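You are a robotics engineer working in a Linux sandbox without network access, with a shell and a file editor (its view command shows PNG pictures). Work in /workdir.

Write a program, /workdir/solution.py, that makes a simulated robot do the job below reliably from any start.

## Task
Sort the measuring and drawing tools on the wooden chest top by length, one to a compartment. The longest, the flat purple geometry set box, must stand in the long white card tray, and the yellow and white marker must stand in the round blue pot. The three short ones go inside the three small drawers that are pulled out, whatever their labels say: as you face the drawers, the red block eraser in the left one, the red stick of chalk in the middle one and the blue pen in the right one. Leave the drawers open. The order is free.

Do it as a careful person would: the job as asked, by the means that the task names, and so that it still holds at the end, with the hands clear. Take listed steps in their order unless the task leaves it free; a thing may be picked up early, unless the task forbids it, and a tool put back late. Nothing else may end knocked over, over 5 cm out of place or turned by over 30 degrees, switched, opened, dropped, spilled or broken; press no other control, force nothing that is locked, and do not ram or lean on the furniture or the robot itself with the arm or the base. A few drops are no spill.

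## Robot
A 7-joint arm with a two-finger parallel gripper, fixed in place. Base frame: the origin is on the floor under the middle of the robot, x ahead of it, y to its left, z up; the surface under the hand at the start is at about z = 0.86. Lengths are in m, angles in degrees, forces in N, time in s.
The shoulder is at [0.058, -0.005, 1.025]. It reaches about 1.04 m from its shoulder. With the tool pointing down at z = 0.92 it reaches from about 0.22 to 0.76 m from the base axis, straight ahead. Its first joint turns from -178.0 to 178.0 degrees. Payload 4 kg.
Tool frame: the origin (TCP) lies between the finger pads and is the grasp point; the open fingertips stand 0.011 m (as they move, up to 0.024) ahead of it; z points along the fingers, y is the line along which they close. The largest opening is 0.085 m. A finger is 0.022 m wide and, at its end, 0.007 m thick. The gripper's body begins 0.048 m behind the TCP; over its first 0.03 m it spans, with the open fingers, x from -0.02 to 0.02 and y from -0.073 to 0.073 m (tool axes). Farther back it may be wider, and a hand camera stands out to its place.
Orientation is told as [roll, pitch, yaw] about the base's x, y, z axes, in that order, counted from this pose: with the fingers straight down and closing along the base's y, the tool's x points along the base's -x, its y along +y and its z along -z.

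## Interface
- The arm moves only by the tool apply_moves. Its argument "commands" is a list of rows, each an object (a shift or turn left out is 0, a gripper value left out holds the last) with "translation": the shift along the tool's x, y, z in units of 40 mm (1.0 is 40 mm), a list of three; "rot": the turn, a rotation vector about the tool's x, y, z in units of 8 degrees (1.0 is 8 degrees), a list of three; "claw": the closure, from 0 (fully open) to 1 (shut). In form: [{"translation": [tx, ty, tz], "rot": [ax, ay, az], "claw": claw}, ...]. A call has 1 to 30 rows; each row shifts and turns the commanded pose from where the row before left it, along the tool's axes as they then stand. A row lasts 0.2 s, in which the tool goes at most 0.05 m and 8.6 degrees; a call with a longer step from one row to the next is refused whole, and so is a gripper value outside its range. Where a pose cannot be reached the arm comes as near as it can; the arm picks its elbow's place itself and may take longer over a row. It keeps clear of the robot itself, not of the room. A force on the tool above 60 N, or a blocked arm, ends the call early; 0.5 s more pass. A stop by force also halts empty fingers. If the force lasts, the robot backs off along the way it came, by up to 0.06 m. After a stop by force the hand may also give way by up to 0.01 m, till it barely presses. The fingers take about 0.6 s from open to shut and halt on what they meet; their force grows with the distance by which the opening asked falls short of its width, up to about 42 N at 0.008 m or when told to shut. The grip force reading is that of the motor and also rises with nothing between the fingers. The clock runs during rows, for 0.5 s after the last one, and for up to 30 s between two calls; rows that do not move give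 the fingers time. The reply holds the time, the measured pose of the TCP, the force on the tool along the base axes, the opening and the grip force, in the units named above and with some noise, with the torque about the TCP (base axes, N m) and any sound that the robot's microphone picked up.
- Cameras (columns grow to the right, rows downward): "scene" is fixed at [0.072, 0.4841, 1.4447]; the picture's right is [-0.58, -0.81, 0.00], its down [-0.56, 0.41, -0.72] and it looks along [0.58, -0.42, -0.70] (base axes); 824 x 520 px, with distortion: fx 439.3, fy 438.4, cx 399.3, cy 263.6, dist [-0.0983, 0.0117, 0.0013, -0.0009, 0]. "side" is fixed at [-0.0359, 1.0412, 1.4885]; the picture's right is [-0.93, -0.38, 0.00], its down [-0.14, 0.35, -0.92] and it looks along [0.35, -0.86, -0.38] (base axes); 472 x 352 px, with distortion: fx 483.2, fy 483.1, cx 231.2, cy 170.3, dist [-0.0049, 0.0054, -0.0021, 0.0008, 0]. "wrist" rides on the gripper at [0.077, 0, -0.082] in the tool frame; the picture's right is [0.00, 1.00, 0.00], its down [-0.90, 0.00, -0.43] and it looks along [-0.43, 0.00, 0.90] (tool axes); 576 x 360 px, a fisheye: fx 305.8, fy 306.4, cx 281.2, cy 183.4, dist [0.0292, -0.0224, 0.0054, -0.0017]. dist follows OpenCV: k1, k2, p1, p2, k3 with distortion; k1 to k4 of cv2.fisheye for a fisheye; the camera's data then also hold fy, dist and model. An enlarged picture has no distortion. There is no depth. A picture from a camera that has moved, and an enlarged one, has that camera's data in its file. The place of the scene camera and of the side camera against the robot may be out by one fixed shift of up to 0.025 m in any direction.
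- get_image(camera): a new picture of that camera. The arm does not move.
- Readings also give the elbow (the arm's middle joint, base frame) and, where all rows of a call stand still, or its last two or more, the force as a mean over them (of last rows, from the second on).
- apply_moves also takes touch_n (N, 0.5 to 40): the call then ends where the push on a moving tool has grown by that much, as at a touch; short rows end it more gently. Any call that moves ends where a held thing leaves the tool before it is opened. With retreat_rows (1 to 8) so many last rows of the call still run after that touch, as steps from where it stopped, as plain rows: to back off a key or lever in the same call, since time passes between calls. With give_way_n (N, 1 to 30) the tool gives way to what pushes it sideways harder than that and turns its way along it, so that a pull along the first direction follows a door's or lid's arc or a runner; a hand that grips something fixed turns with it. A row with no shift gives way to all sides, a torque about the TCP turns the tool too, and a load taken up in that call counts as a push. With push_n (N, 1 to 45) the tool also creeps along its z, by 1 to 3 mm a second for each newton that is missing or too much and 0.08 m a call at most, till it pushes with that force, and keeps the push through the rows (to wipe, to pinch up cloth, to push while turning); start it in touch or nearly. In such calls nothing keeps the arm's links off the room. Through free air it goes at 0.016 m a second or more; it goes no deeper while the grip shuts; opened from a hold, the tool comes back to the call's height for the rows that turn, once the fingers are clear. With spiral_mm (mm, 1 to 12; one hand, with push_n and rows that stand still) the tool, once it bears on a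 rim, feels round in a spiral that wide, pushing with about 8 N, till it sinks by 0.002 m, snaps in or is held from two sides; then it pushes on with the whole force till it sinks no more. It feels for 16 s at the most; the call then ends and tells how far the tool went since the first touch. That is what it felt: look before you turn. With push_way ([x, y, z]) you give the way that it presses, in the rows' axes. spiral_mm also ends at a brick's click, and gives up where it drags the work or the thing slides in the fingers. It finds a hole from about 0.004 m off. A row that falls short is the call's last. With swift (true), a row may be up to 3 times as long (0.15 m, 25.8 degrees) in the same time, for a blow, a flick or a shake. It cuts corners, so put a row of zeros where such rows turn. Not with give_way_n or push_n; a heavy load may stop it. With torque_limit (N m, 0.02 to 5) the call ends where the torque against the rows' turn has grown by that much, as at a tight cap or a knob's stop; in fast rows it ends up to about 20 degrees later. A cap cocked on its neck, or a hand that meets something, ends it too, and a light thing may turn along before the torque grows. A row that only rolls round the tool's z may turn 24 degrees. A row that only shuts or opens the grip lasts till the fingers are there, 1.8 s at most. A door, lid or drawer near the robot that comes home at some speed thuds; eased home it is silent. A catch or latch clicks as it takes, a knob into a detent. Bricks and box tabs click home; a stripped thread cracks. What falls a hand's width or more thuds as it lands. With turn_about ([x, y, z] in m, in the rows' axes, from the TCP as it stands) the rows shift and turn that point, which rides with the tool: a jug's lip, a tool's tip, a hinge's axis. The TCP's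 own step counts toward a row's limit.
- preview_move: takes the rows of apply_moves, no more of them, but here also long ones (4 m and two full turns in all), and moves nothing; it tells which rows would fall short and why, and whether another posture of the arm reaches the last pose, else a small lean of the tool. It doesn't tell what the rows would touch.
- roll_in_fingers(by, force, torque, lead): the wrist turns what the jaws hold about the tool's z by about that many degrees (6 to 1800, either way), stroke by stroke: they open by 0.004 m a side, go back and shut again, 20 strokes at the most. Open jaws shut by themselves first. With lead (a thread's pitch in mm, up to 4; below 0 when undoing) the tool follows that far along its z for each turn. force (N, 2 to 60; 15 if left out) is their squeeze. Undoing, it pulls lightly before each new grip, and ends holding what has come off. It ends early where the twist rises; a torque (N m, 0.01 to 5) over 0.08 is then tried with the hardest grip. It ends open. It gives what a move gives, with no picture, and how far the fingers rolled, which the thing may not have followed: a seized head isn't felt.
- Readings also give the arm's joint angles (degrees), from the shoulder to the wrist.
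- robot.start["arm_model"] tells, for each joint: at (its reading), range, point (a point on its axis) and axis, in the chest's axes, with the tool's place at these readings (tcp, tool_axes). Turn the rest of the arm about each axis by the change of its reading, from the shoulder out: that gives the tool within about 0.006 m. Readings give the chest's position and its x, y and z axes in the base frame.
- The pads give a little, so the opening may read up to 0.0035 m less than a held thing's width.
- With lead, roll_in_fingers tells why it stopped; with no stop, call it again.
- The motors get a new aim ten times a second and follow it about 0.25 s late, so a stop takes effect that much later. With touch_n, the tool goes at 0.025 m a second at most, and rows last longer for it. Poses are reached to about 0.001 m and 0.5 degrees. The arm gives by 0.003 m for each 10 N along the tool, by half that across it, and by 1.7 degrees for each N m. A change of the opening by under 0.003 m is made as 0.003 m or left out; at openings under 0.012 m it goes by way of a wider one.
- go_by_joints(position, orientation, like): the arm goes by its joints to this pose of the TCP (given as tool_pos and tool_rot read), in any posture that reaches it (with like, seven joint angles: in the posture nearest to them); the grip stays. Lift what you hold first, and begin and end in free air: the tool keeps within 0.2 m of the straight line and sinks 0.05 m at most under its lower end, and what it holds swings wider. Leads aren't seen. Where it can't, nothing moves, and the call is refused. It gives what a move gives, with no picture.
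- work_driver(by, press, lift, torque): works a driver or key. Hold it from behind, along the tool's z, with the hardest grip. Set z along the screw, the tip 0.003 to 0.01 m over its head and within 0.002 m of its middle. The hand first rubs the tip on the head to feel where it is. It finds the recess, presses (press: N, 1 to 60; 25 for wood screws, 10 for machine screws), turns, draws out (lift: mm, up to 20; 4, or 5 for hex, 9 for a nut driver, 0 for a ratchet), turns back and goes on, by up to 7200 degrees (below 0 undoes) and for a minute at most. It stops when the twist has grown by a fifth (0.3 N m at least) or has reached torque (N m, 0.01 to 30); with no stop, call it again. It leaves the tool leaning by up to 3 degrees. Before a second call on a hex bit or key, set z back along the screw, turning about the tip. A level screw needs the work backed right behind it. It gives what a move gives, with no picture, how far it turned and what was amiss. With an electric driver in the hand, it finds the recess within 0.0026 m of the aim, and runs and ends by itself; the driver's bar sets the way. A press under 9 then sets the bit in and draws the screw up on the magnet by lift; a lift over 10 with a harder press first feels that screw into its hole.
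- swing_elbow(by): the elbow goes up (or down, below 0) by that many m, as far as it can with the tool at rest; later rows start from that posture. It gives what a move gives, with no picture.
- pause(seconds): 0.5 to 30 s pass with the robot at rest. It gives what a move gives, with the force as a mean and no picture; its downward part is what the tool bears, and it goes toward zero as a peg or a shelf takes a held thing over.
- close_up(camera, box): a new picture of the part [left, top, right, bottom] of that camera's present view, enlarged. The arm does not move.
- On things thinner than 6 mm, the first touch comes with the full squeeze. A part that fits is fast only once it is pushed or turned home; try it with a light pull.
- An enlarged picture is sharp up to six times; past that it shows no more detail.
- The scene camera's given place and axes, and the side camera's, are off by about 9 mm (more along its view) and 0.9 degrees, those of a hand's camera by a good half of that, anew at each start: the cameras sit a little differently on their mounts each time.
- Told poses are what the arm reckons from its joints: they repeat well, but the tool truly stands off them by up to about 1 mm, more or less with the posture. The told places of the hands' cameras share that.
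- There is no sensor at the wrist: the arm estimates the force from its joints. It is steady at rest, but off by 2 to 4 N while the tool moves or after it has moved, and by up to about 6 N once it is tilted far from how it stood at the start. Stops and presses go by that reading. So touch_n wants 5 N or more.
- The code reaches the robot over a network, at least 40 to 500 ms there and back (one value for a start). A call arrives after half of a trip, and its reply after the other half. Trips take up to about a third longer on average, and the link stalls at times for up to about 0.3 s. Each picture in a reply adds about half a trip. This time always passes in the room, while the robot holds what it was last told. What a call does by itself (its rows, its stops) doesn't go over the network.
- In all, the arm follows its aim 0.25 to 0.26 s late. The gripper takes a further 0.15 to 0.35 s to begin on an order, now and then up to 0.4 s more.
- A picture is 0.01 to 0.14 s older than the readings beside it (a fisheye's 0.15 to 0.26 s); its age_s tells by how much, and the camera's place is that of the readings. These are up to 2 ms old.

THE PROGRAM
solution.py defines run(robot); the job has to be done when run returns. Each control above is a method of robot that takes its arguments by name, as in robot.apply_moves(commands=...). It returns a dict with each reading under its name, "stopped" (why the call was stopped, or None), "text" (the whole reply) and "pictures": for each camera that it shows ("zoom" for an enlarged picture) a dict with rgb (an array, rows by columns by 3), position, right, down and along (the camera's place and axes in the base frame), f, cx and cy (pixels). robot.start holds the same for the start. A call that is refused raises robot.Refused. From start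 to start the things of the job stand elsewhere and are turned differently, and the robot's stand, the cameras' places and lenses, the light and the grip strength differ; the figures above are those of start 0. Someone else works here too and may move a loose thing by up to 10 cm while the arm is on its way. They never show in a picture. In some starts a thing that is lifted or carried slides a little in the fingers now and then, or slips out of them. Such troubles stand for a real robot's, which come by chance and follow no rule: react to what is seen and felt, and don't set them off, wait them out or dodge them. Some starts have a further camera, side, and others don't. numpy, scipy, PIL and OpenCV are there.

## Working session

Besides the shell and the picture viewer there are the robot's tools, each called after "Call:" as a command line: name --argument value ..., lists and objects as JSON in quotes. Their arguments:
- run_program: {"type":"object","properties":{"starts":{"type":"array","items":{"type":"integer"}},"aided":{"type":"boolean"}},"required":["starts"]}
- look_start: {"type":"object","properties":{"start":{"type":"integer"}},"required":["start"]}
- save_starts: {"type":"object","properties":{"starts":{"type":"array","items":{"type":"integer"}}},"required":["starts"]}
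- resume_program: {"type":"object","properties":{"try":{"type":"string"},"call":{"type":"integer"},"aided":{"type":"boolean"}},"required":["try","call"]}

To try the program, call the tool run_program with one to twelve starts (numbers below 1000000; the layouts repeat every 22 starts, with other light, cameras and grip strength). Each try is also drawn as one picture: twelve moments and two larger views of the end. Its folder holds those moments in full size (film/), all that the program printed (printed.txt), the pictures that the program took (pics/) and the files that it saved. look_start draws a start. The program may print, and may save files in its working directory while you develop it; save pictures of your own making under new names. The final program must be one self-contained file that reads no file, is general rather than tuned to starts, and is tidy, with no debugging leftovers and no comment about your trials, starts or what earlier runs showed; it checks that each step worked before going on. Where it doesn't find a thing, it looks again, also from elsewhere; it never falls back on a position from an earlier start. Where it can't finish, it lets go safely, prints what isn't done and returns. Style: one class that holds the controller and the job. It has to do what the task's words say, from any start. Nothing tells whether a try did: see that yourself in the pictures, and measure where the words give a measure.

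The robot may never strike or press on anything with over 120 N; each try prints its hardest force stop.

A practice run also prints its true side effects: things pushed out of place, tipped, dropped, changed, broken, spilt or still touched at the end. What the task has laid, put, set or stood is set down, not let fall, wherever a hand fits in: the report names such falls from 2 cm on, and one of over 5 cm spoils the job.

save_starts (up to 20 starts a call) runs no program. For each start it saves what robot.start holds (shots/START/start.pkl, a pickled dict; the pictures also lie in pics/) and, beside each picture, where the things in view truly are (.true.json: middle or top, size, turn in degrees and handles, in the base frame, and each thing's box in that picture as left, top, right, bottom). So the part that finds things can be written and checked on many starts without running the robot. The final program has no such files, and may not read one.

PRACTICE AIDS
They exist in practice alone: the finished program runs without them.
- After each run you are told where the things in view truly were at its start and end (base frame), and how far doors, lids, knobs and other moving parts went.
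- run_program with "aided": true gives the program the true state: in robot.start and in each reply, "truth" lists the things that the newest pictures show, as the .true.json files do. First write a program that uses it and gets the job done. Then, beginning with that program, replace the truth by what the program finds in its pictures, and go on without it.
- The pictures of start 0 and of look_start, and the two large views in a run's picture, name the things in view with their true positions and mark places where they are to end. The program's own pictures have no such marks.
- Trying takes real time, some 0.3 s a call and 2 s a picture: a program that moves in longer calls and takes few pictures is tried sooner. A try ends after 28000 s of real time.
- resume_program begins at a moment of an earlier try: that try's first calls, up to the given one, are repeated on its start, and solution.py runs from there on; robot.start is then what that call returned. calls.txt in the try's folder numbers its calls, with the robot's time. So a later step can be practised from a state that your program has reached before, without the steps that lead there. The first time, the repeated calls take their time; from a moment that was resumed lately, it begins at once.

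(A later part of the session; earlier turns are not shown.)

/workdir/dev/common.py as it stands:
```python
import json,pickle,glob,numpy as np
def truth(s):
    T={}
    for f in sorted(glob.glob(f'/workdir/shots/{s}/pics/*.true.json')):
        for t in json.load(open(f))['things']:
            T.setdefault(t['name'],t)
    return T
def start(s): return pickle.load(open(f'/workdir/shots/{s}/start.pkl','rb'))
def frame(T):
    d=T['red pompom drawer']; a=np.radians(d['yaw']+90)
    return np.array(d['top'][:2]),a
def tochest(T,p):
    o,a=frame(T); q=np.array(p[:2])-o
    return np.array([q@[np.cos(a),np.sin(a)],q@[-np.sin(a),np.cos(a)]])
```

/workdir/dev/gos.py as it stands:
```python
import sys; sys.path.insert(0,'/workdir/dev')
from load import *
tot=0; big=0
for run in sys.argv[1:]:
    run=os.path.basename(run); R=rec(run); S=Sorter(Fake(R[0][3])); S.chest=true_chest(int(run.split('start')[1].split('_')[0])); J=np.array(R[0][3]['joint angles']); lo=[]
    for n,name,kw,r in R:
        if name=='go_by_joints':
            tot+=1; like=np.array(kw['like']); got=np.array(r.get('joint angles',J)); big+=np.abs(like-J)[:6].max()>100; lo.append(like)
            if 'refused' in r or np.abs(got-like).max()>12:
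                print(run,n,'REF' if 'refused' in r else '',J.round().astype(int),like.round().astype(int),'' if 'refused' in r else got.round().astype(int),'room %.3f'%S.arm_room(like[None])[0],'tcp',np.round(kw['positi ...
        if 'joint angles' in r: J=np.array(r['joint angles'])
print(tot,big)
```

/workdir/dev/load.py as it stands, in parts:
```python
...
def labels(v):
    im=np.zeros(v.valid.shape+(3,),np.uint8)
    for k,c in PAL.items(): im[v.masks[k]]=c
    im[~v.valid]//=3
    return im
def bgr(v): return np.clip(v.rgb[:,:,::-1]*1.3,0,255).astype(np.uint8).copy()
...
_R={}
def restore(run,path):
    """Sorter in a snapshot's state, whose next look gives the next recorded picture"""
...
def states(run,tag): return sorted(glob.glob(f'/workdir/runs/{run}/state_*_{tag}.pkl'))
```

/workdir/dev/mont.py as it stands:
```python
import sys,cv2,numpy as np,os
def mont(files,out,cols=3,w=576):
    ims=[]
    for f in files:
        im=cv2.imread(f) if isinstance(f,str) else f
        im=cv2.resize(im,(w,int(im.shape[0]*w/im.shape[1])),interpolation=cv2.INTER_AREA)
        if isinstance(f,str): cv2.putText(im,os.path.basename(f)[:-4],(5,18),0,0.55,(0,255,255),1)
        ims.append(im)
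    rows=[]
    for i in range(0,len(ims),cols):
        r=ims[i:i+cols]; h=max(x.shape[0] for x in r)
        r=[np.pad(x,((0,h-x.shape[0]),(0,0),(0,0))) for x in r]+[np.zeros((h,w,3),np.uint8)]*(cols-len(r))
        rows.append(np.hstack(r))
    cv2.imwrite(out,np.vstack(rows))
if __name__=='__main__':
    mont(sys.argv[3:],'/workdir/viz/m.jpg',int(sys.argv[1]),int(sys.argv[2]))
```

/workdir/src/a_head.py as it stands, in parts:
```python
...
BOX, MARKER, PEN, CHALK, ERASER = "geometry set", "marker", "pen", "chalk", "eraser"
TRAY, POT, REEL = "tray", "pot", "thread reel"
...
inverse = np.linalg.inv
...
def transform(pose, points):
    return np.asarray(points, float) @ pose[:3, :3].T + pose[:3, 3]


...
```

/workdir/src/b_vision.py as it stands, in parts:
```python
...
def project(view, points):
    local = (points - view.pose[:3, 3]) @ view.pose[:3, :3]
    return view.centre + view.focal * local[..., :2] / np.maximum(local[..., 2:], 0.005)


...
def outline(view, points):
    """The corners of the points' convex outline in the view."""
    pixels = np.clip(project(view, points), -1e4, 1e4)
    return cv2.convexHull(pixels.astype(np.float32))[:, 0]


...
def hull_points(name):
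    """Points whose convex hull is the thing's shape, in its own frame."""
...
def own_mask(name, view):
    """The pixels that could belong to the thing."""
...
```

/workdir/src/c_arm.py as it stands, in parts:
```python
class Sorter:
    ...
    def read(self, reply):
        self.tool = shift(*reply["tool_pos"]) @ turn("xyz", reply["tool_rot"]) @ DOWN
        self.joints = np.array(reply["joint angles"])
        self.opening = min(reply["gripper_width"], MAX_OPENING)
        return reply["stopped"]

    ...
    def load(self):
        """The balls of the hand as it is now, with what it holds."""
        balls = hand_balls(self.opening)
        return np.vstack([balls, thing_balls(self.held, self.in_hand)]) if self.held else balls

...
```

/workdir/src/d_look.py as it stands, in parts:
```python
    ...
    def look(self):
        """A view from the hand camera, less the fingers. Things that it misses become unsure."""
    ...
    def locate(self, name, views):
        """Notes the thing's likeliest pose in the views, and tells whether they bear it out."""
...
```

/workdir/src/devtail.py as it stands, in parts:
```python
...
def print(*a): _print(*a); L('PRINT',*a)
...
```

Call:
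run_program --starts '[4,14,16,21]' --aided true

```text
start 4: the program ran to its end; ended at 661 s after 285 calls; force stops 0; side effects: none; picture: runs/015_start4/film.png
truly, at the start (base frame, m): geometry set middle [0.622, -0.014, 0.872], turned 45.0 degrees; display tray middle [0.82, 0.027, 0.895], turned 119.0 degrees; red chalk middle [0.464, 0.24, 0.865], turned -152.0 degrees; red pompom drawer top [0.544, 0.427, 0.871], turned -45.0 degrees; red eraser middle [0.416, 0.368, 0.865], turned 78.0 degrees; red eraser drawer top [0.456, 0.516, 0.871], turned -45.0 degrees; marker middle [0.171, 0.498, 0.866], turned 47.0 degrees; blue pen pot middle [0.26, 0.374, 0.91], turned -179.0 degrees; blue pen middle [0.359, 0.21, 0.864], turned 48.0 degrees; red chalk drawer middle [0.616, 0.323, 0.888], slid to 0.12 (shut 0.0, open 0.12); pink chalk drawer middle [0.701, 0.408, 1.188], slid to 0.0 (shut 0.0, open 0.12); yellow chalk drawer middle [0.701, 0.408, 1.113], slid to 0.0 (shut 0.0, open 0.12); red pompom drawer middle [0.528, 0.411, 0.888], slid to 0.12 (shut 0.0, open 0.12); pink magnet drawer middle [0.79, 0.319, 1.188], slid to 0.0 (shut 0.0, open 0.12); yellow magnet drawer middle [0.79, 0.319, 1.113], slid to 0.0 (shut 0.0, open 0.12); white chalk drawer middle [0.701, 0.408, 1.263], slid to 0.0 (shut 0.0, open 0.12)
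truly, at the end (base frame, m): geometry set middle [0.822, 0.028, 0.964], turned -37.0 degrees; display tray middle [0.82, 0.027, 0.895], turned 119.0 degrees; red chalk middle [0.524, 0.407, 0.876], turned -45.0 degrees; red pompom drawer top [0.544, 0.427, 0.871], turned -45.0 degrees; red eraser middle [0.435, 0.496, 0.877], turned -45.0 degrees; red eraser drawer top [0.456, 0.516, 0.871], turned -45.0 degrees; marker middle [0.241, 0.383, 0.938], turned 23.0 degrees; blue pen pot middle [0.259, 0.374, 0.91], turned -179.0 degrees; blue pen middle [0.62, 0.341, 0.876], turned -21.0 degrees; red chalk drawer top [0.632, 0.339, 0.871], turned -45.0 degrees; pink eraser drawer middle [0.525, 0.585, 1.188], slid to 0.0 (shut 0.0, open 0.12); white eraser drawer middle [0.525, 0.585, 1.263], slid to 0.0 (shut 0.0, open 0.12); pink pompom drawer middle [0.613, 0.496, 1.188], slid to 0.0 (shut 0.0, open 0.12); yellow eraser drawer middle [0.525, 0.585, 1.113], slid to 0.0 (shut 0.0, open 0.12); white pompom drawer middle [0.613, 0.496, 1.263], slid to 0.0 (shut 0.0, open 0.12); yellow pompom drawer middle [0.613, 0.496, 1.113], slid to 0.0 (shut 0.0, open 0.12)
truly, parts that move: red chalk drawer slides from 0 (shut) to 120 (open) mm: 120 at the start, 119.8 to 120 on the way, 119.8 at the end; pink chalk drawer slides from 0 (shut) to 120 (open) mm: 0 at the start, 0 to 0 on the way, 0 at the end; yellow chalk drawer slides from 0 (shut) to 120 (open) mm: 0 at the start, 0 to 0 on the way, 0 at the end; red pompom drawer slides from 0 (shut) to 120 (open) mm: 120 at the start, 119.9 to 120 on the way, 119.9 at the end; pink magnet drawer slides from 0 (shut) to 120 (open) mm: 0 at the start, 0 to 0 on the way, 0 at the end; yellow magnet drawer slides from 0 (shut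) to 120 (open) mm: 0 at the start, 0 to 0 on the way, 0 at the end; white chalk drawer slides from 0 (shut) to 120 (open) mm: 0 at the start, 0 to 0 on the way, 0 at the end; green chalk drawer slides from 0 (shut) to 120 (open) mm: 0 at the start, 0 to 0 on the way, 0 at the end
Trying again: the pen slipped out of the fingers.
Skipping a look: there is no clear way to look there.

start 14: the program ran to its end; ended at 605 s after 256 calls; force stops 0; side effects: none; picture: runs/015_start14/film.png
truly, at the start (base frame, m): geometry set middle [0.38, -0.45, 0.872], turned 0.0 degrees; display tray middle [0.54, -0.445, 0.895], turned 95.0 degrees; red chalk middle [0.51, -0.206, 0.865], turned -173.0 degrees; red pompom drawer top [0.637, -0.083, 0.871], turned -90.0 degrees; red eraser middle [0.48, -0.099, 0.865], turned 70.0 degrees; red eraser drawer top [0.637, 0.042, 0.871], turned -90.0 degrees; marker middle [0.377, 0.104, 0.866], turned 92.0 degrees; blue pen pot middle [0.424, 0.319, 0.91], turned -97.0 degrees; blue pen middle [0.43, -0.146, 0.864], turned -171.0 degrees; red chalk drawer top [0.637, -0.208, 0.871], turned -90.0 degrees; red chalk drawer middle [0.614, -0.208, 0.888], slid to 0.12 (shut 0.0, open 0.12)
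truly, at the end (base frame, m): geometry set middle [0.541, -0.448, 0.964], turned -73.0 degrees; display tray middle [0.54, -0.445, 0.895], turned 95.0 degrees; red chalk middle [0.607, -0.085, 0.876], turned -90.0 degrees; red pompom drawer top [0.637, -0.083, 0.871], turned -90.0 degrees; red eraser middle [0.596, 0.04, 0.877], turned 90.0 degrees; red eraser drawer top [0.637, 0.042, 0.871], turned -90.0 degrees; marker middle [0.41, 0.336, 0.938], turned 168.0 degrees; blue pen pot middle [0.424, 0.319, 0.91], turned -97.0 degrees; blue pen middle [0.635, -0.197, 0.876], turned 114.0 degrees; red chalk drawer top [0.637, -0.208, 0.871], turned -90.0 degrees; pink eraser drawer middle [0.734, 0.042, 1.188], slid to 0.0 (shut 0.0, open 0.12); white eraser drawer middle [0.734, 0.042, 1.263], slid to 0.0 (shut 0.0, open 0.12); pink pompom drawer middle [0.734, -0.083, 1.188], slid to 0.0 (shut 0.0, open 0.12); yellow eraser drawer middle [0.734, 0.042, 1.113], slid to 0.0 (shut 0.0, open 0.12); white pompom drawer middle [0.734, -0.083, 1.263], slid to 0.0 (shut 0.0, open 0.12); yellow pompom drawer middle [0.734, -0.083, 1.113], slid to 0.0 (shut 0.0, open 0.12)
truly, parts that move: red chalk drawer slides from 0 (shut) to 120 (open) mm: 120 at the start, 120 to 120 on the way, 120 at the end; pink chalk drawer slides from 0 (shut) to 120 (open) mm: 0 at the start, 0 to 0 on the way, 0 at the end; yellow chalk drawer slides from 0 (shut) to 120 (open) mm: 0 at the start, 0 to 0 on the way, 0 at the end; pink magnet drawer slides from 0 (shut) to 120 (open) mm: 0 at the start, 0 to 0 on the way, 0 at the end; yellow magnet drawer slides from 0 (shut) to 120 (open) mm: 0 at the start, 0 to 0 on the way, 0 at the end; white chalk drawer slides from 0 (shut) to 120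 (open) mm: 0 at the start, 0 to 0 on the way, 0 at the end; green chalk drawer slides from 0 (shut) to 120 (open) mm: 0 at the start, 0 to 0 on the way, 0 at the end; yellow eraser drawer slides from 0 (shut) to 120 (open) mm: 0 at the start, 0 to 0 on the way, 0 at the end
Skipping a look: the arm did not get there (it took another posture).
Trying again: the marker is not where it was.
Skipping a look: there is no clear way to look there.

start 16: the program ran to its end; ended at 960 s after 434 calls; force stops 0; side effects: none; picture: runs/015_start16/film.png
truly, at the start (base frame, m): geometry set middle [0.587, -0.12, 0.872], turned 45.0 degrees; display tray middle [0.725, 0.019, 0.895], turned 139.0 degrees; red chalk middle [0.477, 0.137, 0.865], turned 36.0 degrees; red pompom drawer top [0.508, 0.321, 0.871], turned -45.0 degrees; red eraser middle [0.368, 0.278, 0.865], turned -142.0 degrees; red eraser drawer top [0.42, 0.41, 0.871], turned -45.0 degrees; marker middle [0.24, 0.492, 0.866], turned 57.0 degrees; blue pen pot middle [0.105, 0.368, 0.91], turned 58.0 degrees; blue pen middle [0.317, 0.178, 0.864], turned -7.0 degrees; red chalk drawer top [0.597, 0.233, 0.871], turned -45.0 degrees; pink eraser drawer middle [0.489, 0.479, 1.188], slid to 0.0 (shut 0.0, open 0.12); yellow eraser drawer middle [0.489, 0.479, 1.113], slid to 0.0 (shut 0.0, open 0.12); red eraser drawer middle [0.404, 0.394, 0.888], slid to 0.12 (shut 0.0, open 0.12); pink pompom drawer middle [0.577, 0.39, 1.188], slid to 0.0 (shut 0.0, open 0.12); yellow pompom drawer middle [0.577, 0.39, 1.113], slid to 0.0 (shut 0.0, open 0.12); white eraser drawer middle [0.489, 0.479, 1.263], slid to 0.0 (shut 0.0, open 0.12)
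truly, at the end (base frame, m): geometry set middle [0.754, -0.273, 0.872], turned 20.0 degrees; display tray middle [0.725, 0.019, 0.895], turned 139.0 degrees; red chalk middle [0.489, 0.301, 0.876], turned -46.0 degrees; red pompom drawer top [0.508, 0.321, 0.871], turned -45.0 degrees; red eraser middle [0.4, 0.389, 0.877], turned 135.0 degrees; red eraser drawer top [0.42, 0.41, 0.871], turned -45.0 degrees; marker middle [0.086, 0.379, 0.938], turned 66.0 degrees; blue pen pot middle [0.105, 0.368, 0.91], turned 58.0 degrees; blue pen middle [0.588, 0.241, 0.876], turned 159.0 degrees; red chalk drawer top [0.597, 0.233, 0.871], turned -45.0 degrees; pink eraser drawer middle [0.489, 0.479, 1.188], slid to 0.0 (shut 0.0, open 0.12); white eraser drawer middle [0.489, 0.479, 1.263], slid to 0.0 (shut 0.0, open 0.12); yellow eraser drawer middle [0.489, 0.479, 1.113], slid to 0.0 (shut 0.0, open 0.12); pink peg drawer middle [0.401, 0.567, 1.188], slid to 0.0 (shut 0.0, open 0.12); pink pompom drawer middle [0.577, 0.39, 1.188], slid to 0.0 (shut 0.0, open 0.12); white peg drawer middle [0.401, 0.567, 1.263], slid to 0.0 (shut 0.0, open 0.12)
truly, parts that move: pink eraser drawer slides from 0 (shut) to 120 (open) mm: 0 at the start, 0 to 0 on the way, 0 at the end; yellow eraser drawer slides from 0 (shut) to 120 (open) mm: 0 at the start, 0 to 0 on the way, 0 at the end; red eraser drawer slides from 0 (shut) to 120 (open) mm: 120 at the start, 119.9 to 120 on the way, 119.9 at the end; pink pompom drawer slides from 0 (shut) to 120 (open) mm: 0 at the start, 0 to 0 on the way, 0 at the end; yellow pompom drawer slides from 0 (shut) to 120 (open) mm: 0 at the start, 0 to 0 on the way, 0 at the end; white eraser drawer slides from 0 (shut) to 120 (open) mm: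 0 at the start, 0 to 0 on the way, 0 at the end; green pompom drawer slides from 0 (shut) to 120 (open) mm: 0 at the start, 0 to 0 on the way, 0 at the end; white pompom drawer slides from 0 (shut) to 120 (open) mm: 0 at the start, 0 to 0 on the way, 0 at the end
look: there is no clear way to look there.
Trying again: there is no clear way to slide the geometry set to the edge.
Skipping a look: there is no clear way to look there.
Trying again: there is no clear way to slide the geometry set to the edge.
Skipping a look: there is no clear way to look there.
Trying again: there is no clear way to slide the geometry set to the edge.
Skipping a look: there is no clear way to look there.
Trying again: there is no clear way to slide the geometry set to the edge.
Skipping a look: there is no clear way to look there.
Trying again: there is no clear way to slide the geometry set to the edge.
Skipping a look: there is no clear way to look there.
Trying again: there is no clear way to slide the geometry set to the edge.
Skipping a look: there is no clear way to look there.
Trying again: there is no clear way to slide the geometry set to the edge.
Skipping a look: there is no clear way to look there.
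Trying again: there is no clear way to slide the geometry set to the edge.
Skipping a look: there is no clear way to look there.
Trying again: there is no clear way to slide the geometry set to the edge.
Skipping a look: there is no clear way to look there.
Trying again: there is no clear way to slide the geometry set to the edge.
Skipping a look: there is no clear way to look there.
Trying again: there is no clear way to slide the geometry set to the edge.
Skipping a look: there is no clear way to look there.
Trying again: there is no clear way to slide the geometry set to the edge.
Skipping a look: there is no clear way to look there.
Trying again: there is no clear way to slide the geometry set to the edge.
Skipping a look: there is no clear way to look there.
Trying again: there is no clear way to slide the geometry set to the edge.
Skipping a look: there is no clear way to look there.
Trying again: there is no clear way to slide the geometry set to the edge.
Skipping a look: there is no clear way to look there.
Trying again: there is no clear way to slide the geometry set to the edge.
Skipping a look: there is no clear way to look there.
Trying again: there is no clear way to slide the geometry set to the edge.
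Skipping a look: there is no clear way to look there.
Trying again: there is no clear way to slide the geometry set to the edge.
Skipping a look: there is no clear way to look there.
Trying again: there is no clear way to slide the geometry set to the edge.
Not done: the geometry set was not seen in its compartment.

start 21: the program ran to its end; ended at 955 s after 351 calls; force stops 0; side effects: none; picture: runs/015_start21/film.png
truly, at the start (base frame, m): geometry set middle [0.552, -0.014, 0.872], turned 45.0 degrees; display tray middle [0.662, 0.136, 0.895], turned 159.0 degrees; red chalk middle [0.42, 0.198, 0.865], turned -118.0 degrees; red pompom drawer top [0.473, 0.427, 0.871], turned -45.0 degrees; red eraser middle [0.359, 0.362, 0.865], turned -112.0 degrees; red eraser drawer top [0.385, 0.516, 0.871], turned -45.0 degrees; marker middle [0.096, 0.366, 0.866], turned -131.0 degrees; blue pen pot middle [0.189, 0.604, 0.91], turned 176.0 degrees; blue pen middle [0.317, 0.238, 0.864], turned 135.0 degrees; red chalk drawer top [0.561, 0.339, 0.871], turned -45.0 degrees
truly, at the end (base frame, m): geometry set middle [0.66, 0.135, 0.964], turned -22.0 degrees; display tray middle [0.662, 0.136, 0.895], turned 159.0 degrees; red chalk middle [0.457, 0.407, 0.876], turned -45.0 degrees; red pompom drawer top [0.473, 0.427, 0.871], turned -45.0 degrees; red eraser middle [0.368, 0.496, 0.877], turned -45.0 degrees; red eraser drawer top [0.385, 0.516, 0.871], turned -45.0 degrees; marker middle [0.191, 0.625, 0.937], turned 5.0 degrees; blue pen pot middle [0.189, 0.604, 0.91], turned 176.0 degrees; blue pen middle [0.553, 0.348, 0.876], turned 158.0 degrees; red chalk drawer top [0.561, 0.339, 0.871], turned -45.0 degrees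; pink pompom drawer middle [0.542, 0.496, 1.188], slid to 0.0 (shut 0.0, open 0.12); white pompom drawer middle [0.542, 0.496, 1.263], slid to 0.0 (shut 0.0, open 0.12); yellow pompom drawer middle [0.542, 0.496, 1.113], slid to 0.0 (shut 0.0, open 0.12); pink eraser drawer middle [0.454, 0.585, 1.188], slid to 0.0 (shut 0.0, open 0.12); white eraser drawer middle [0.454, 0.585, 1.263], slid to 0.0 (shut 0.0, open 0.12); yellow eraser drawer middle [0.454, 0.585, 1.113], slid to 0.0 (shut 0.0, open 0.12)
truly, parts that move: pink magnet drawer slides from 0 (shut) to 120 (open) mm: 0 at the start, 0 to 0 on the way, 0 at the end; yellow magnet drawer slides from 0 (shut) to 120 (open) mm: 0 at the start, 0 to 0 on the way, 0 at the end; white magnet drawer slides from 0 (shut) to 120 (open) mm: 0 at the start, 0 to 0 on the way, 0 at the end; pink chalk drawer slides from 0 (shut) to 120 (open) mm: 0 at the start, 0 to 0 on the way, 0 at the end; yellow chalk drawer slides from 0 (shut) to 120 (open) mm: 0 at the start, 0 to 0 on the way, 0 at the end; green magnet drawer slides from 0 (shut) to 120 (open) mm: 0 at the start, 0 to 0 on the way, 0 at the end; red chalk drawer slides from 0 (shut) to 120 (open) mm: 120 at the start, 120 to 120 on the way, 120 at the end; green chalk drawer slides from 0 (shut) to 120 (open) mm: 0 at the start, 0 to 0 on the way, 0 at the end
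Trying again: the marker is not where it was.
Skipping a look: there is no clear route for the arm.
Skipping a look: there is no clear route for the arm.
Trying again: the marker is not where it was.
Skipping a look: there is no clear route for the arm.
Skipping a look: there is no clear route for the arm.
Trying again: the pen slipped out of the fingers.
Skipping a look: there is no clear way to look there.
Skipping a look: there is no clear way to look there.
Trying again: the geometry set is not where it was.
```

```bash
cd /workdir; n=$(grep -n "pick geometry" runs/015_start16/log.txt | head -1 | cut -d: -f1); sed -n $n,$((n+42))p runs/015_start16/log.txt | cut -c1-130;  python3 dev/events.py runs/015_start* | cut -c1-150 | grep -v "marker  \[.* 0.07[789]\]\|pen HELD"; python3 dev/gos.py runs/015*
```

```text
@ ===== pick geometry set
@ travel slide the geometry set to the edge cost 0.7
# 182 go t455  [-259.8 -368.6  114.2] w84.8 0.0 F [-1  1  2] [-3 37 14 68 -9 76 61] dl0  
# 183 ap t457  [-259.7 -368.3  114.1] w60.1 0.0 F [-1  1  2]   
# 185 get_image
@ confirm [-0.4  0.5  0. ] 0.3 err [ 0.2 -0.9  0.5]
# 186 ap t461  [-259.  -367.7   49.6] w60.1 0.0 F [ 0 -1  2]   
# 187 ap t464  [-260.  -368.1   43.6] w60.1 0.1 F [-1  0  2]  stopped in row 10: the force on the tool chan 
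# 189 get_image
@ confirm [-0.4  0.   0. ] 0.1 err [-0.2 -1.2  0.5]
# 190 ap t470  [-300.7 -369.    42.8] w61.6 3.8 F [ 3  2 13]   
      T geometry set [0.559, -0.15, 0.872] 45.0 90 z [0.86, 0.885] inhand [-29.1  -0.7  30.6]
# 191 ap t471  [-304.4 -368.1   53.6] w59.5 0.1 F [-1  0  0]  stopped in row 2: the held thing left the too 
# 192 ap t473  [-300.8 -369.2  123.7] w59.5 0.0 F [ 0 -1  1]   
# 193 ap t474  [-301.  -369.   123.2] w85.2 0.0 F [-1 -1  2]   
# 194 go t478  [-377.5 -431.5  204.8] w85.2 0.0 F [ 3 -1  1] [-50  59 -39  29  -9 114 105] dl1  
# 196 get_image
# 197 go t489  [-351.3 -282.3  204.4] w85.2 0.1 F [-1 -1  2] [ -94   33 -113  125   75   50  -72] dl2  
# 199 get_image
@ locate geometry set 2 True [-330. -369.   12.] rise 0 err [-0.1 -0.4  0.5] 
@ travel take the geometry set cost 0.0
# 200 go t499  [-456.6 -408.6   12.6] w85.2 0.0 F [ 2 -2  3] [-73  73 -13  83 -63  90  63] dl1  
      T geometry set [0.639, -0.144, 0.872] 46.0 90 z [0.86, 0.885] inhand [ 12.    0.9 187.8]
# 201 ap t500  [-456.6 -408.6   12.6] w59.2 0.1 F [ 2 -2  3]   
# 203 get_image
PRINT Trying again: the geometry set is not where it was.
# 204 ap t503  [-456.6 -408.6   12.6] w85.2 0.0 F [ 2 -2  3]   
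# 205 go t506  [-449.9 -384.1   69.1] w85.2 0.1 F [ 2 -3  2] [-76  65 -21  82 -51  88  71] dl0  
# 206 go t508  [-418.3 -412.5  134.4] w85.2 0.0 F [ 3 -2  1] [-62  53 -22  62 -32  94  76] dl1  
# 207 go t510  [-382.4 -447.6  205.2] w85.2 0.1 F [ 1 -1  2] [-57  47 -30  51 -20  92  80] dl0  
# 208 go t512  [-377.7 -432.3  204.2] w85.2 0.1 F [ 2 -2  3] [-51  60 -46  29  -4 113 104] dl1  
# 210 get_image
# 211 go t523  [-351.3 -283.3  204.5] w85.2 0.1 F [-1  0  2] [ -94   32 -113  125   74   48  -71] dl1  
# 213 get_image
@ locate geometry set 2 True [-269. -422.   12.] rise 0 err [ 0.7 -0.6  0.5] 
@ ===== pick geometry set
@ travel slide the geometry set to the edge cost 0.7
# 214 go t530  [-238.7 -421.4  113.4] w85.2 0.1 F [ 0 -1  2] [ -26   51  -39   50   29   87 -137] dl3  
# 215 ap t531  [-238.8 -421.2  114. ] w60.5 0.1 F [ 0 -1  2]   
# 217 get_image
@ confirm [-2.3 -0.6  0. ] 0.0 err [-1.4  0.6  0.5]
# 218 ap t535  [-239.  -421.2   49.4] w60.5 0.1 F [ 0 -1  3]   
# 219 ap t538  [-239.  -421.3   43.6] w60.5 0.1 F [-1  0  4]  stopped in row 9: the force on the tool chang 
015_start14
015_start16
   #46 t110.9 ap red eraser  [-0.257  0.16   0.056] -> [-0.259  0.162  0.005] 0.0 0 inhand [-1. -0. 20.] [ 1. -0. 42.]
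   #200 t499.1 go geometry set  [-0.332 -0.369  0.012] -> [-0.271 -0.421  0.012] 46.0 90 inhand [-71.  25. 198.] [ 12.   1. 188.]
   #243 t593.3 (held 13.9) go_by_joints the held thing left the tool; the commanded pose is now the   [-0.277 -0.533  0.2  ]
   #243 t593.3 go geometry set  [-0.247 -0.544  0.15 ] -> [-0.281 -0.594  0.012] 20.0 90 inhand [-40.   0.  48.] [-119.   97.  125.]
015_start21
   #188 t547.0 (held 6.6) go_by_joints the held thing left the tool; the commanded pose is now the   [-0.238 -0.103  0.128]
   #188 t547.0 go blue pen  [-0.258 -0.021  0.094] -> [-0.252 -0.104  0.004] 174.0 60 inhand [-14.   0.  35.] [ 53.   9. 113.]
015_start4
   #139 t316.3 (held 1.5) apply_moves stopped in row 5: the held thing left the tool; the commande  [-0.318 -0.044  0.081]
   #139 t316.3 ap blue pen  [-0.319 -0.022  0.004] -> [-0.328 -0.023  0.004] -132.0 120 inhand [-6. -0. 31.] [23.  9. 76.]
   #140 t322.9 ap blue pen  [-0.328 -0.023  0.004] -> [-0.337 -0.025  0.004] 48.0 60 inhand [23.  9. 76.] [-2. 18. 35.]
015_start14 2  [ -60    2  -33   90   17   72 -106] [-89   1 -70 100  32  60 -76] [-55   0 -35 100  31  60 -75] room 0.071 tcp [ 0.4  -0.27  1.14]
015_start14 219 REF [-91  32 -13  87 -86  42  82] [-53  18 -11  98 -77 -19  69]  room 0.110 tcp [ 0.48 -0.55  1.18]
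015_start16 243  [-57  34 -49 103 -43 -14  34] [-28  27 -28 114 -36 -53  36] [-55  35 -50 106 -37 -24  30] room 0.124 tcp [ 0.7  -0.2   1.13]
015_start21 188  [-12  28 -39 100 -14  68 -65] [  -8   13  -36  105   -3   54 -136] [ -13   15  -37  108  -12   52 -108] room 0.096 tcp [0.42 0.2  1.  ]
015_start21 312 REF [-10   6   0 121 -68  15  56] [ 20   4   1 121 -63 -29  49]  room 0.081 tcp [0.62 0.04 1.16]
386 19
```

```bash
cd /workdir; grep -A5 "^# 45 " runs/015_start16/log.txt | cut -c1-130; grep -B4 "marker is not" runs/015_start{14,21}/log.txt | cut -c18-140;  grep -B3 "geometry set is not" runs/015_start21/log.txt | cut -c1-140;  grep -B3 -A1 "no clear route" runs/015_start21/log.txt | cut -c1-140 | head -8
```

```text
# 45 ap t106  [-251.3  156.2   75.6] w40.0 20.0 F [-1 -1  2]   
      T red eraser [0.238, 0.277, 0.916] 0.0 0 z [0.91, 0.922] inhand [-0.7 -0.2 20.5]
# 46 ap t111  [-250.8  155.6   45.8] w22.7 0.1 F [-1  0  2]  stopped in row 21: the held thing left the to 
      T red eraser [0.235, 0.277, 0.865] 0.0 0 z [0.86, 0.871] inhand [ 1.1 -0.3 41.9]
PRINT Trying again: the eraser slipped out of the fingers.
# 47 ap t117  [-251.   156.5  104.6] w22.7 0.1 F [-1  0  1]   
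log.txt-# 177 go t434 cpu5 [-235.2  432.8  209.6] w85.1 0.1 F [ 0 -1  0] [ 29  35 -10  56 -11  97 117] dl1  
log.txt-# 178 ap t435  [-235.2  432.8  209.5] w47.1 0.1 F [-1 -1  0]   
log.txt-# 180 get_image
log.txt-@ ABSENT {'marker'}
log.txt:PRINT Trying again: the marker is not where it was.

log.txt-# 31 go t92 cpu11 [-190.3   21.9  103. ] w85.2 0.1 F [-1  1  1] [  -7   42  -87  108 -128  -62  -31] dl2  
log.txt-# 32 ap t93  [-190.4   22.   103. ] w61.9 0.1 F [-1  1  1]   
log.txt-# 34 get_image
log.txt-@ ABSENT {'marker'}
log.txt:PRINT Trying again: the marker is not where it was.

log.txt-# 51 go t166 cpu3 [-189.1   24.5  102.8] w85.2 0.1 F [-1 -1  0] [ -7  42 -86 108  52  62 151] dl1  
log.txt-# 52 ap t167  [-189.1   24.7  102.8] w61.9 0.1 F [-1 -1  0]   
log.txt-# 54 get_image
log.txt-@ ABSENT {'marker'}
log.txt:PRINT Trying again: the marker is not where it was.
# 290 go t808  [-456.3 -407.6   12.6] w84.7 0.1 F [-4  0 -4] [-64  68   2 106 -71  93  85] dl1  
# 291 ap t810  [-456.4 -407.5   12.5] w58.8 0.0 F [-4  1 -4]   
# 293 get_image
PRINT Trying again: the geometry set is not where it was.
# 38 go t108  [-276.2   65.5  187.4] w85.2 0.0 F [ 0  3 -4] [-46  20 -74 123 -42  52  54] dl1  
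# 39 go t110  [-324.    93.8  177.4] w85.2 0.1 F [-3  1 -5] [-42  46 -94 123  -8  46  82] dl1  
# 41 get_image
PRINT Skipping a look: there is no clear route for the arm.
@ locate marker 1 False [-344.  222.    6.] rise 0 err [ 2.6 -1.1 -0. ] 
PRINT Skipping a look: there is no clear route for the arm.
@ locate marker 1 False [-344.  222.    6.] rise 0 err [ 2.6 -1.1 -0. ] 
--
```

```bash
cd /workdir; cat > dev/ov.py <<'EOF'
"""overlay of the believed things on pictures: ov.py COLS WIDTH RUN call# ... (uses the last state before the call)"""
import sys; sys.path.insert(0,'/workdir/dev')
from load import *
from mont import mont
import load
ims=[]
for a in sys.argv[3:]:
    if '_' in a: run=a; continue
    n=int(a); f=max((f for f in states(run,'*') if int(os.path.basename(f).split('_')[1])<=n),key=lambda f:int(os.path.basename(f).split('_')[1]))
    S=restore(run,f); R=load._R[run]; S.robot.cur=R[n-1][3]; S.robot.pic=R[n][3]; S.unsure=set(); v=S.look(); im=bgr(v)
    for m,p in S.things.items():
        if m==S.held: p=S.tool@S.in_hand
        P=transform(p,hull_points(m))
        if transform(inverse(v.pose),P)[:,2].min()>0.01: cv2.polylines(im,[outline(v,P).astype(np.int32)],True,(0,0,255) if m in S.unsure else (0,255,0))
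    im[~v.valid]//=2; cv2.putText(im,a,(5,32),0,1,(0,255,255),2); ims.append(im)
mont(ims,'/workdir/viz/m.jpg',int(sys.argv[1]),int(sys.argv[2]))
EOF
python3 dev/ov.py 2 650 015_start14 180 015_start21 34 41 293
```

```text
(no output)
```

View /workdir/viz/m.jpg

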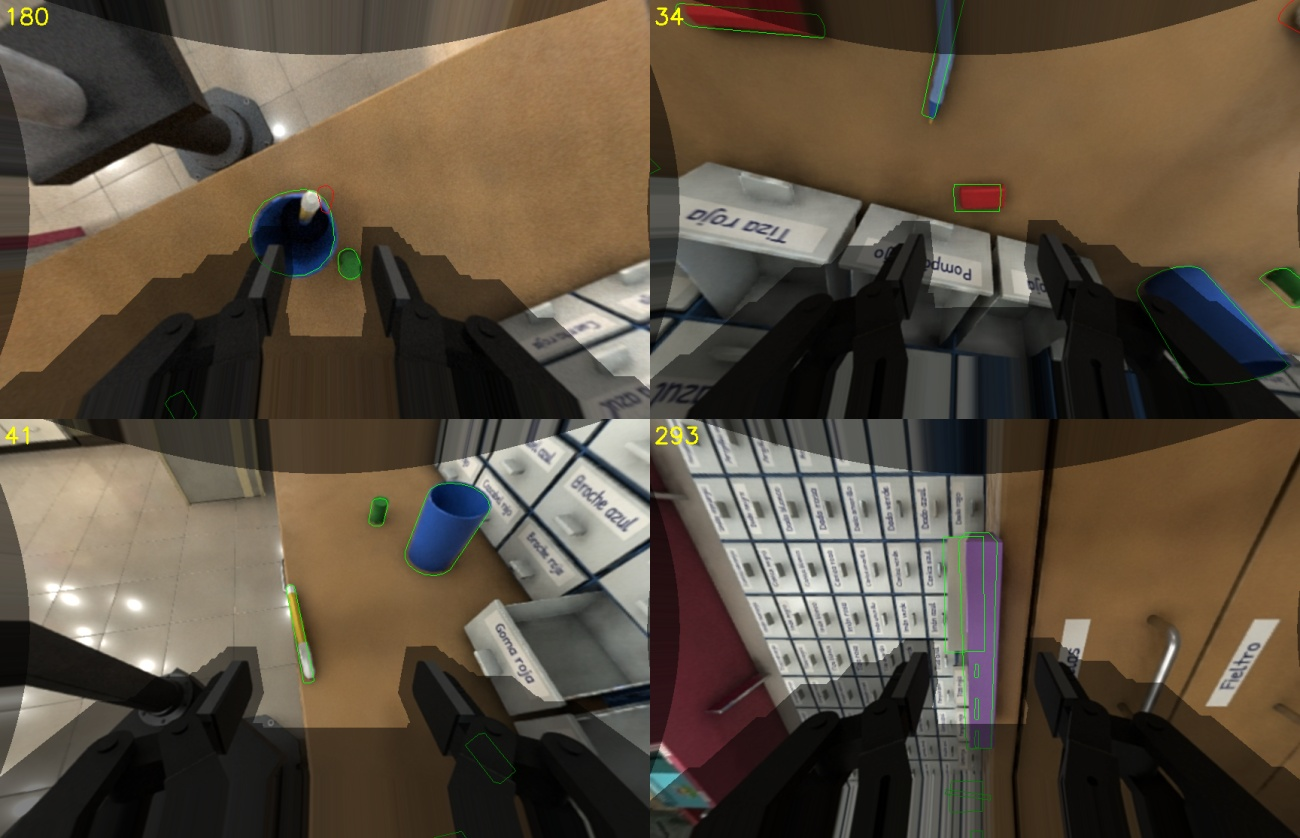

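```bash
cd /workdir; grep -h "locate marker.*rise -\?[5-9]" runs/01[345]*/log.txt | grep -v " 0\.1  0\.3" | awk '!s[$0]++' | cut -c1-110 | (head -6; echo; tail -9); grep -n -B6 "locate marker.*rise -\?[5-9]" runs/015_start14/log.txt | grep get_image
```

```text
@ locate marker 1 False [-152.  378.   78.] rise -81 err [-3.5 -7.3 -1.4] 
@ locate marker 2 True [-140.  391.   77.] rise -87 err [-4.4 10.1 -1.6] sorted
@ locate marker 2 True [-200.  382.   78.] rise -87 err [ 3.6 13.  -0.2] sorted
@ locate marker 2 False [-229.  389.   63.] rise -80 err [-19.1   0.6 -11.6] 
@ locate marker 3 False [-229.  389.   63.] rise -80 err [-19.1   0.6 -11.6] 
@ locate marker 4 False [-229.  389.   63.] rise -80 err [-19.1   0.6 -11.6] 

@ locate marker 3 True [-272.  422.   65.] rise -77 err [-13.1   1.  -12.6] sorted
@ locate marker 1 False [-293.  333.   75.] rise -80 err [ 3.6 -5.8 -2.9] 
@ locate marker 2 True [-291.  355.   76.] rise -88 err [-10.9  10.4  -1.7] sorted
@ locate marker 1 False [-100.  333.   73.] rise -80 err [  4.1 -10.1  -4.3] 
@ locate marker 2 False [-100.  333.   73.] rise -80 err [  4.1 -10.1  -4.3] 
@ locate marker 5 True [-92. 352.  46.] rise -84 err [ -3.3   9.  -30.9] sorted
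@ locate marker 2 False [-275.  175.   78.] rise -80 err [ 7.9 -2.5  0.3] 
@ locate marker 3 False [-275.  175.   78.] rise -80 err [ 7.9 -2.5  0.3] 
@ locate marker 4 True [-285.  195.   74.] rise 87 err [-13.2   4.5  -3.7] sorted
220-# 173 get_image
222-# 176 get_image
233-# 184 get_image
235-# 187 get_image
238-# 190 get_image
```

```bash
cd /workdir; cat >> dev/load.py <<'EOF'
def locates(run,name):
    """for each locate of the thing after the first: (Sorter before it, views, log line, truth)"""
    L=open(f'/workdir/runs/{run}/log.txt').read().split('\n'); pics=[]; last=0
    for l in L:
        if l.startswith('#'): last=int(l.split()[1])
        if 'get_image' in l: pics.append(last)
        if l.startswith('@ locate '+name):
            k=int(l[len('@ locate '+name):].split()[0]); f=f'/workdir/runs/{run}/state_{last:03d}_locate.pkl'
            if not os.path.exists(f): continue
            S=restore(run,f); R=_R[run]; V=[]; u=set(S.unsure)
            for n in pics[len(pics)-k:]:
                S.robot.cur=R[n-1][3]; S.robot.pic=R[n][3]; v=S.look(); v.n=n; V.append(v)
            S.unsure=u; T={}
            for r in R[:last+1]:
                for t in r[3].get('truth') or []: T[t['name']]=t
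            yield S,V,l,T
def crop(v,im,c,r):
    x,y=project(v,np.array(c)).astype(int); im=np.pad(im,((r,r),(r,r),(0,0))); return im[max(y,0):max(y,0)+2*r,max(x,0):max(x,0)+2*r]
def draw(v,im,name,p,col): cv2.polylines(im,[(outline(v,transform(p,hull_points(name)))*16).astype(np.int32)],True,col,1,cv2.LINE_AA,4)
EOF
cat > /tmp/c.py <<'EOF'
import sys; sys.path.insert(0,'/workdir/dev')
from load import *
from mont import mont
ims=[]
for run in sys.argv[1:]:
    for S,V,l,T in locates(run,MARKER):
        if len(V)==2 and T['marker']['centre'][2]>0.9:
            S.locate(MARKER,V); print(l)
            for v in V:
                im=bgr(v); draw(v,im,POT,S.things[POT],(0,255,0)); o=labels(v)//2; o[own_mask(MARKER,v)]+=127; draw(v,o,MARKER,S.things[MARKER],(0,0,255))
                ims+=[crop(v,a,T['marker']['centre'],90) for a in (im,o)]
            break
mont(ims,'/workdir/viz/m.jpg',8,190)
EOF
python3 /tmp/c.py 015_start{14,16,21} 014_start{0,2,9}
```

```text
@ locate marker 2 True [-255.  442.   52.] rise -79 err [  4.   21.3 -26. ] 
@ locate marker 2 True [-291.  355.   76.] rise -88 err [-10.9  10.4  -1.7] sorted
@ locate marker 2 False [-100.  333.   73.] rise -80 err [  4.1 -10.1  -4.3] 
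@ locate marker 2 True [-200.  382.   78.] rise -87 err [ 3.6 13.  -0.2] sorted
@ locate marker 2 True [-267.  293.   75.] rise -76 err [-17.6  -4.3  -3.2] sorted
@ locate marker 2 True [-122.  372.   76.] rise -83 err [-2.1  9.3 -1. ] sorted
```

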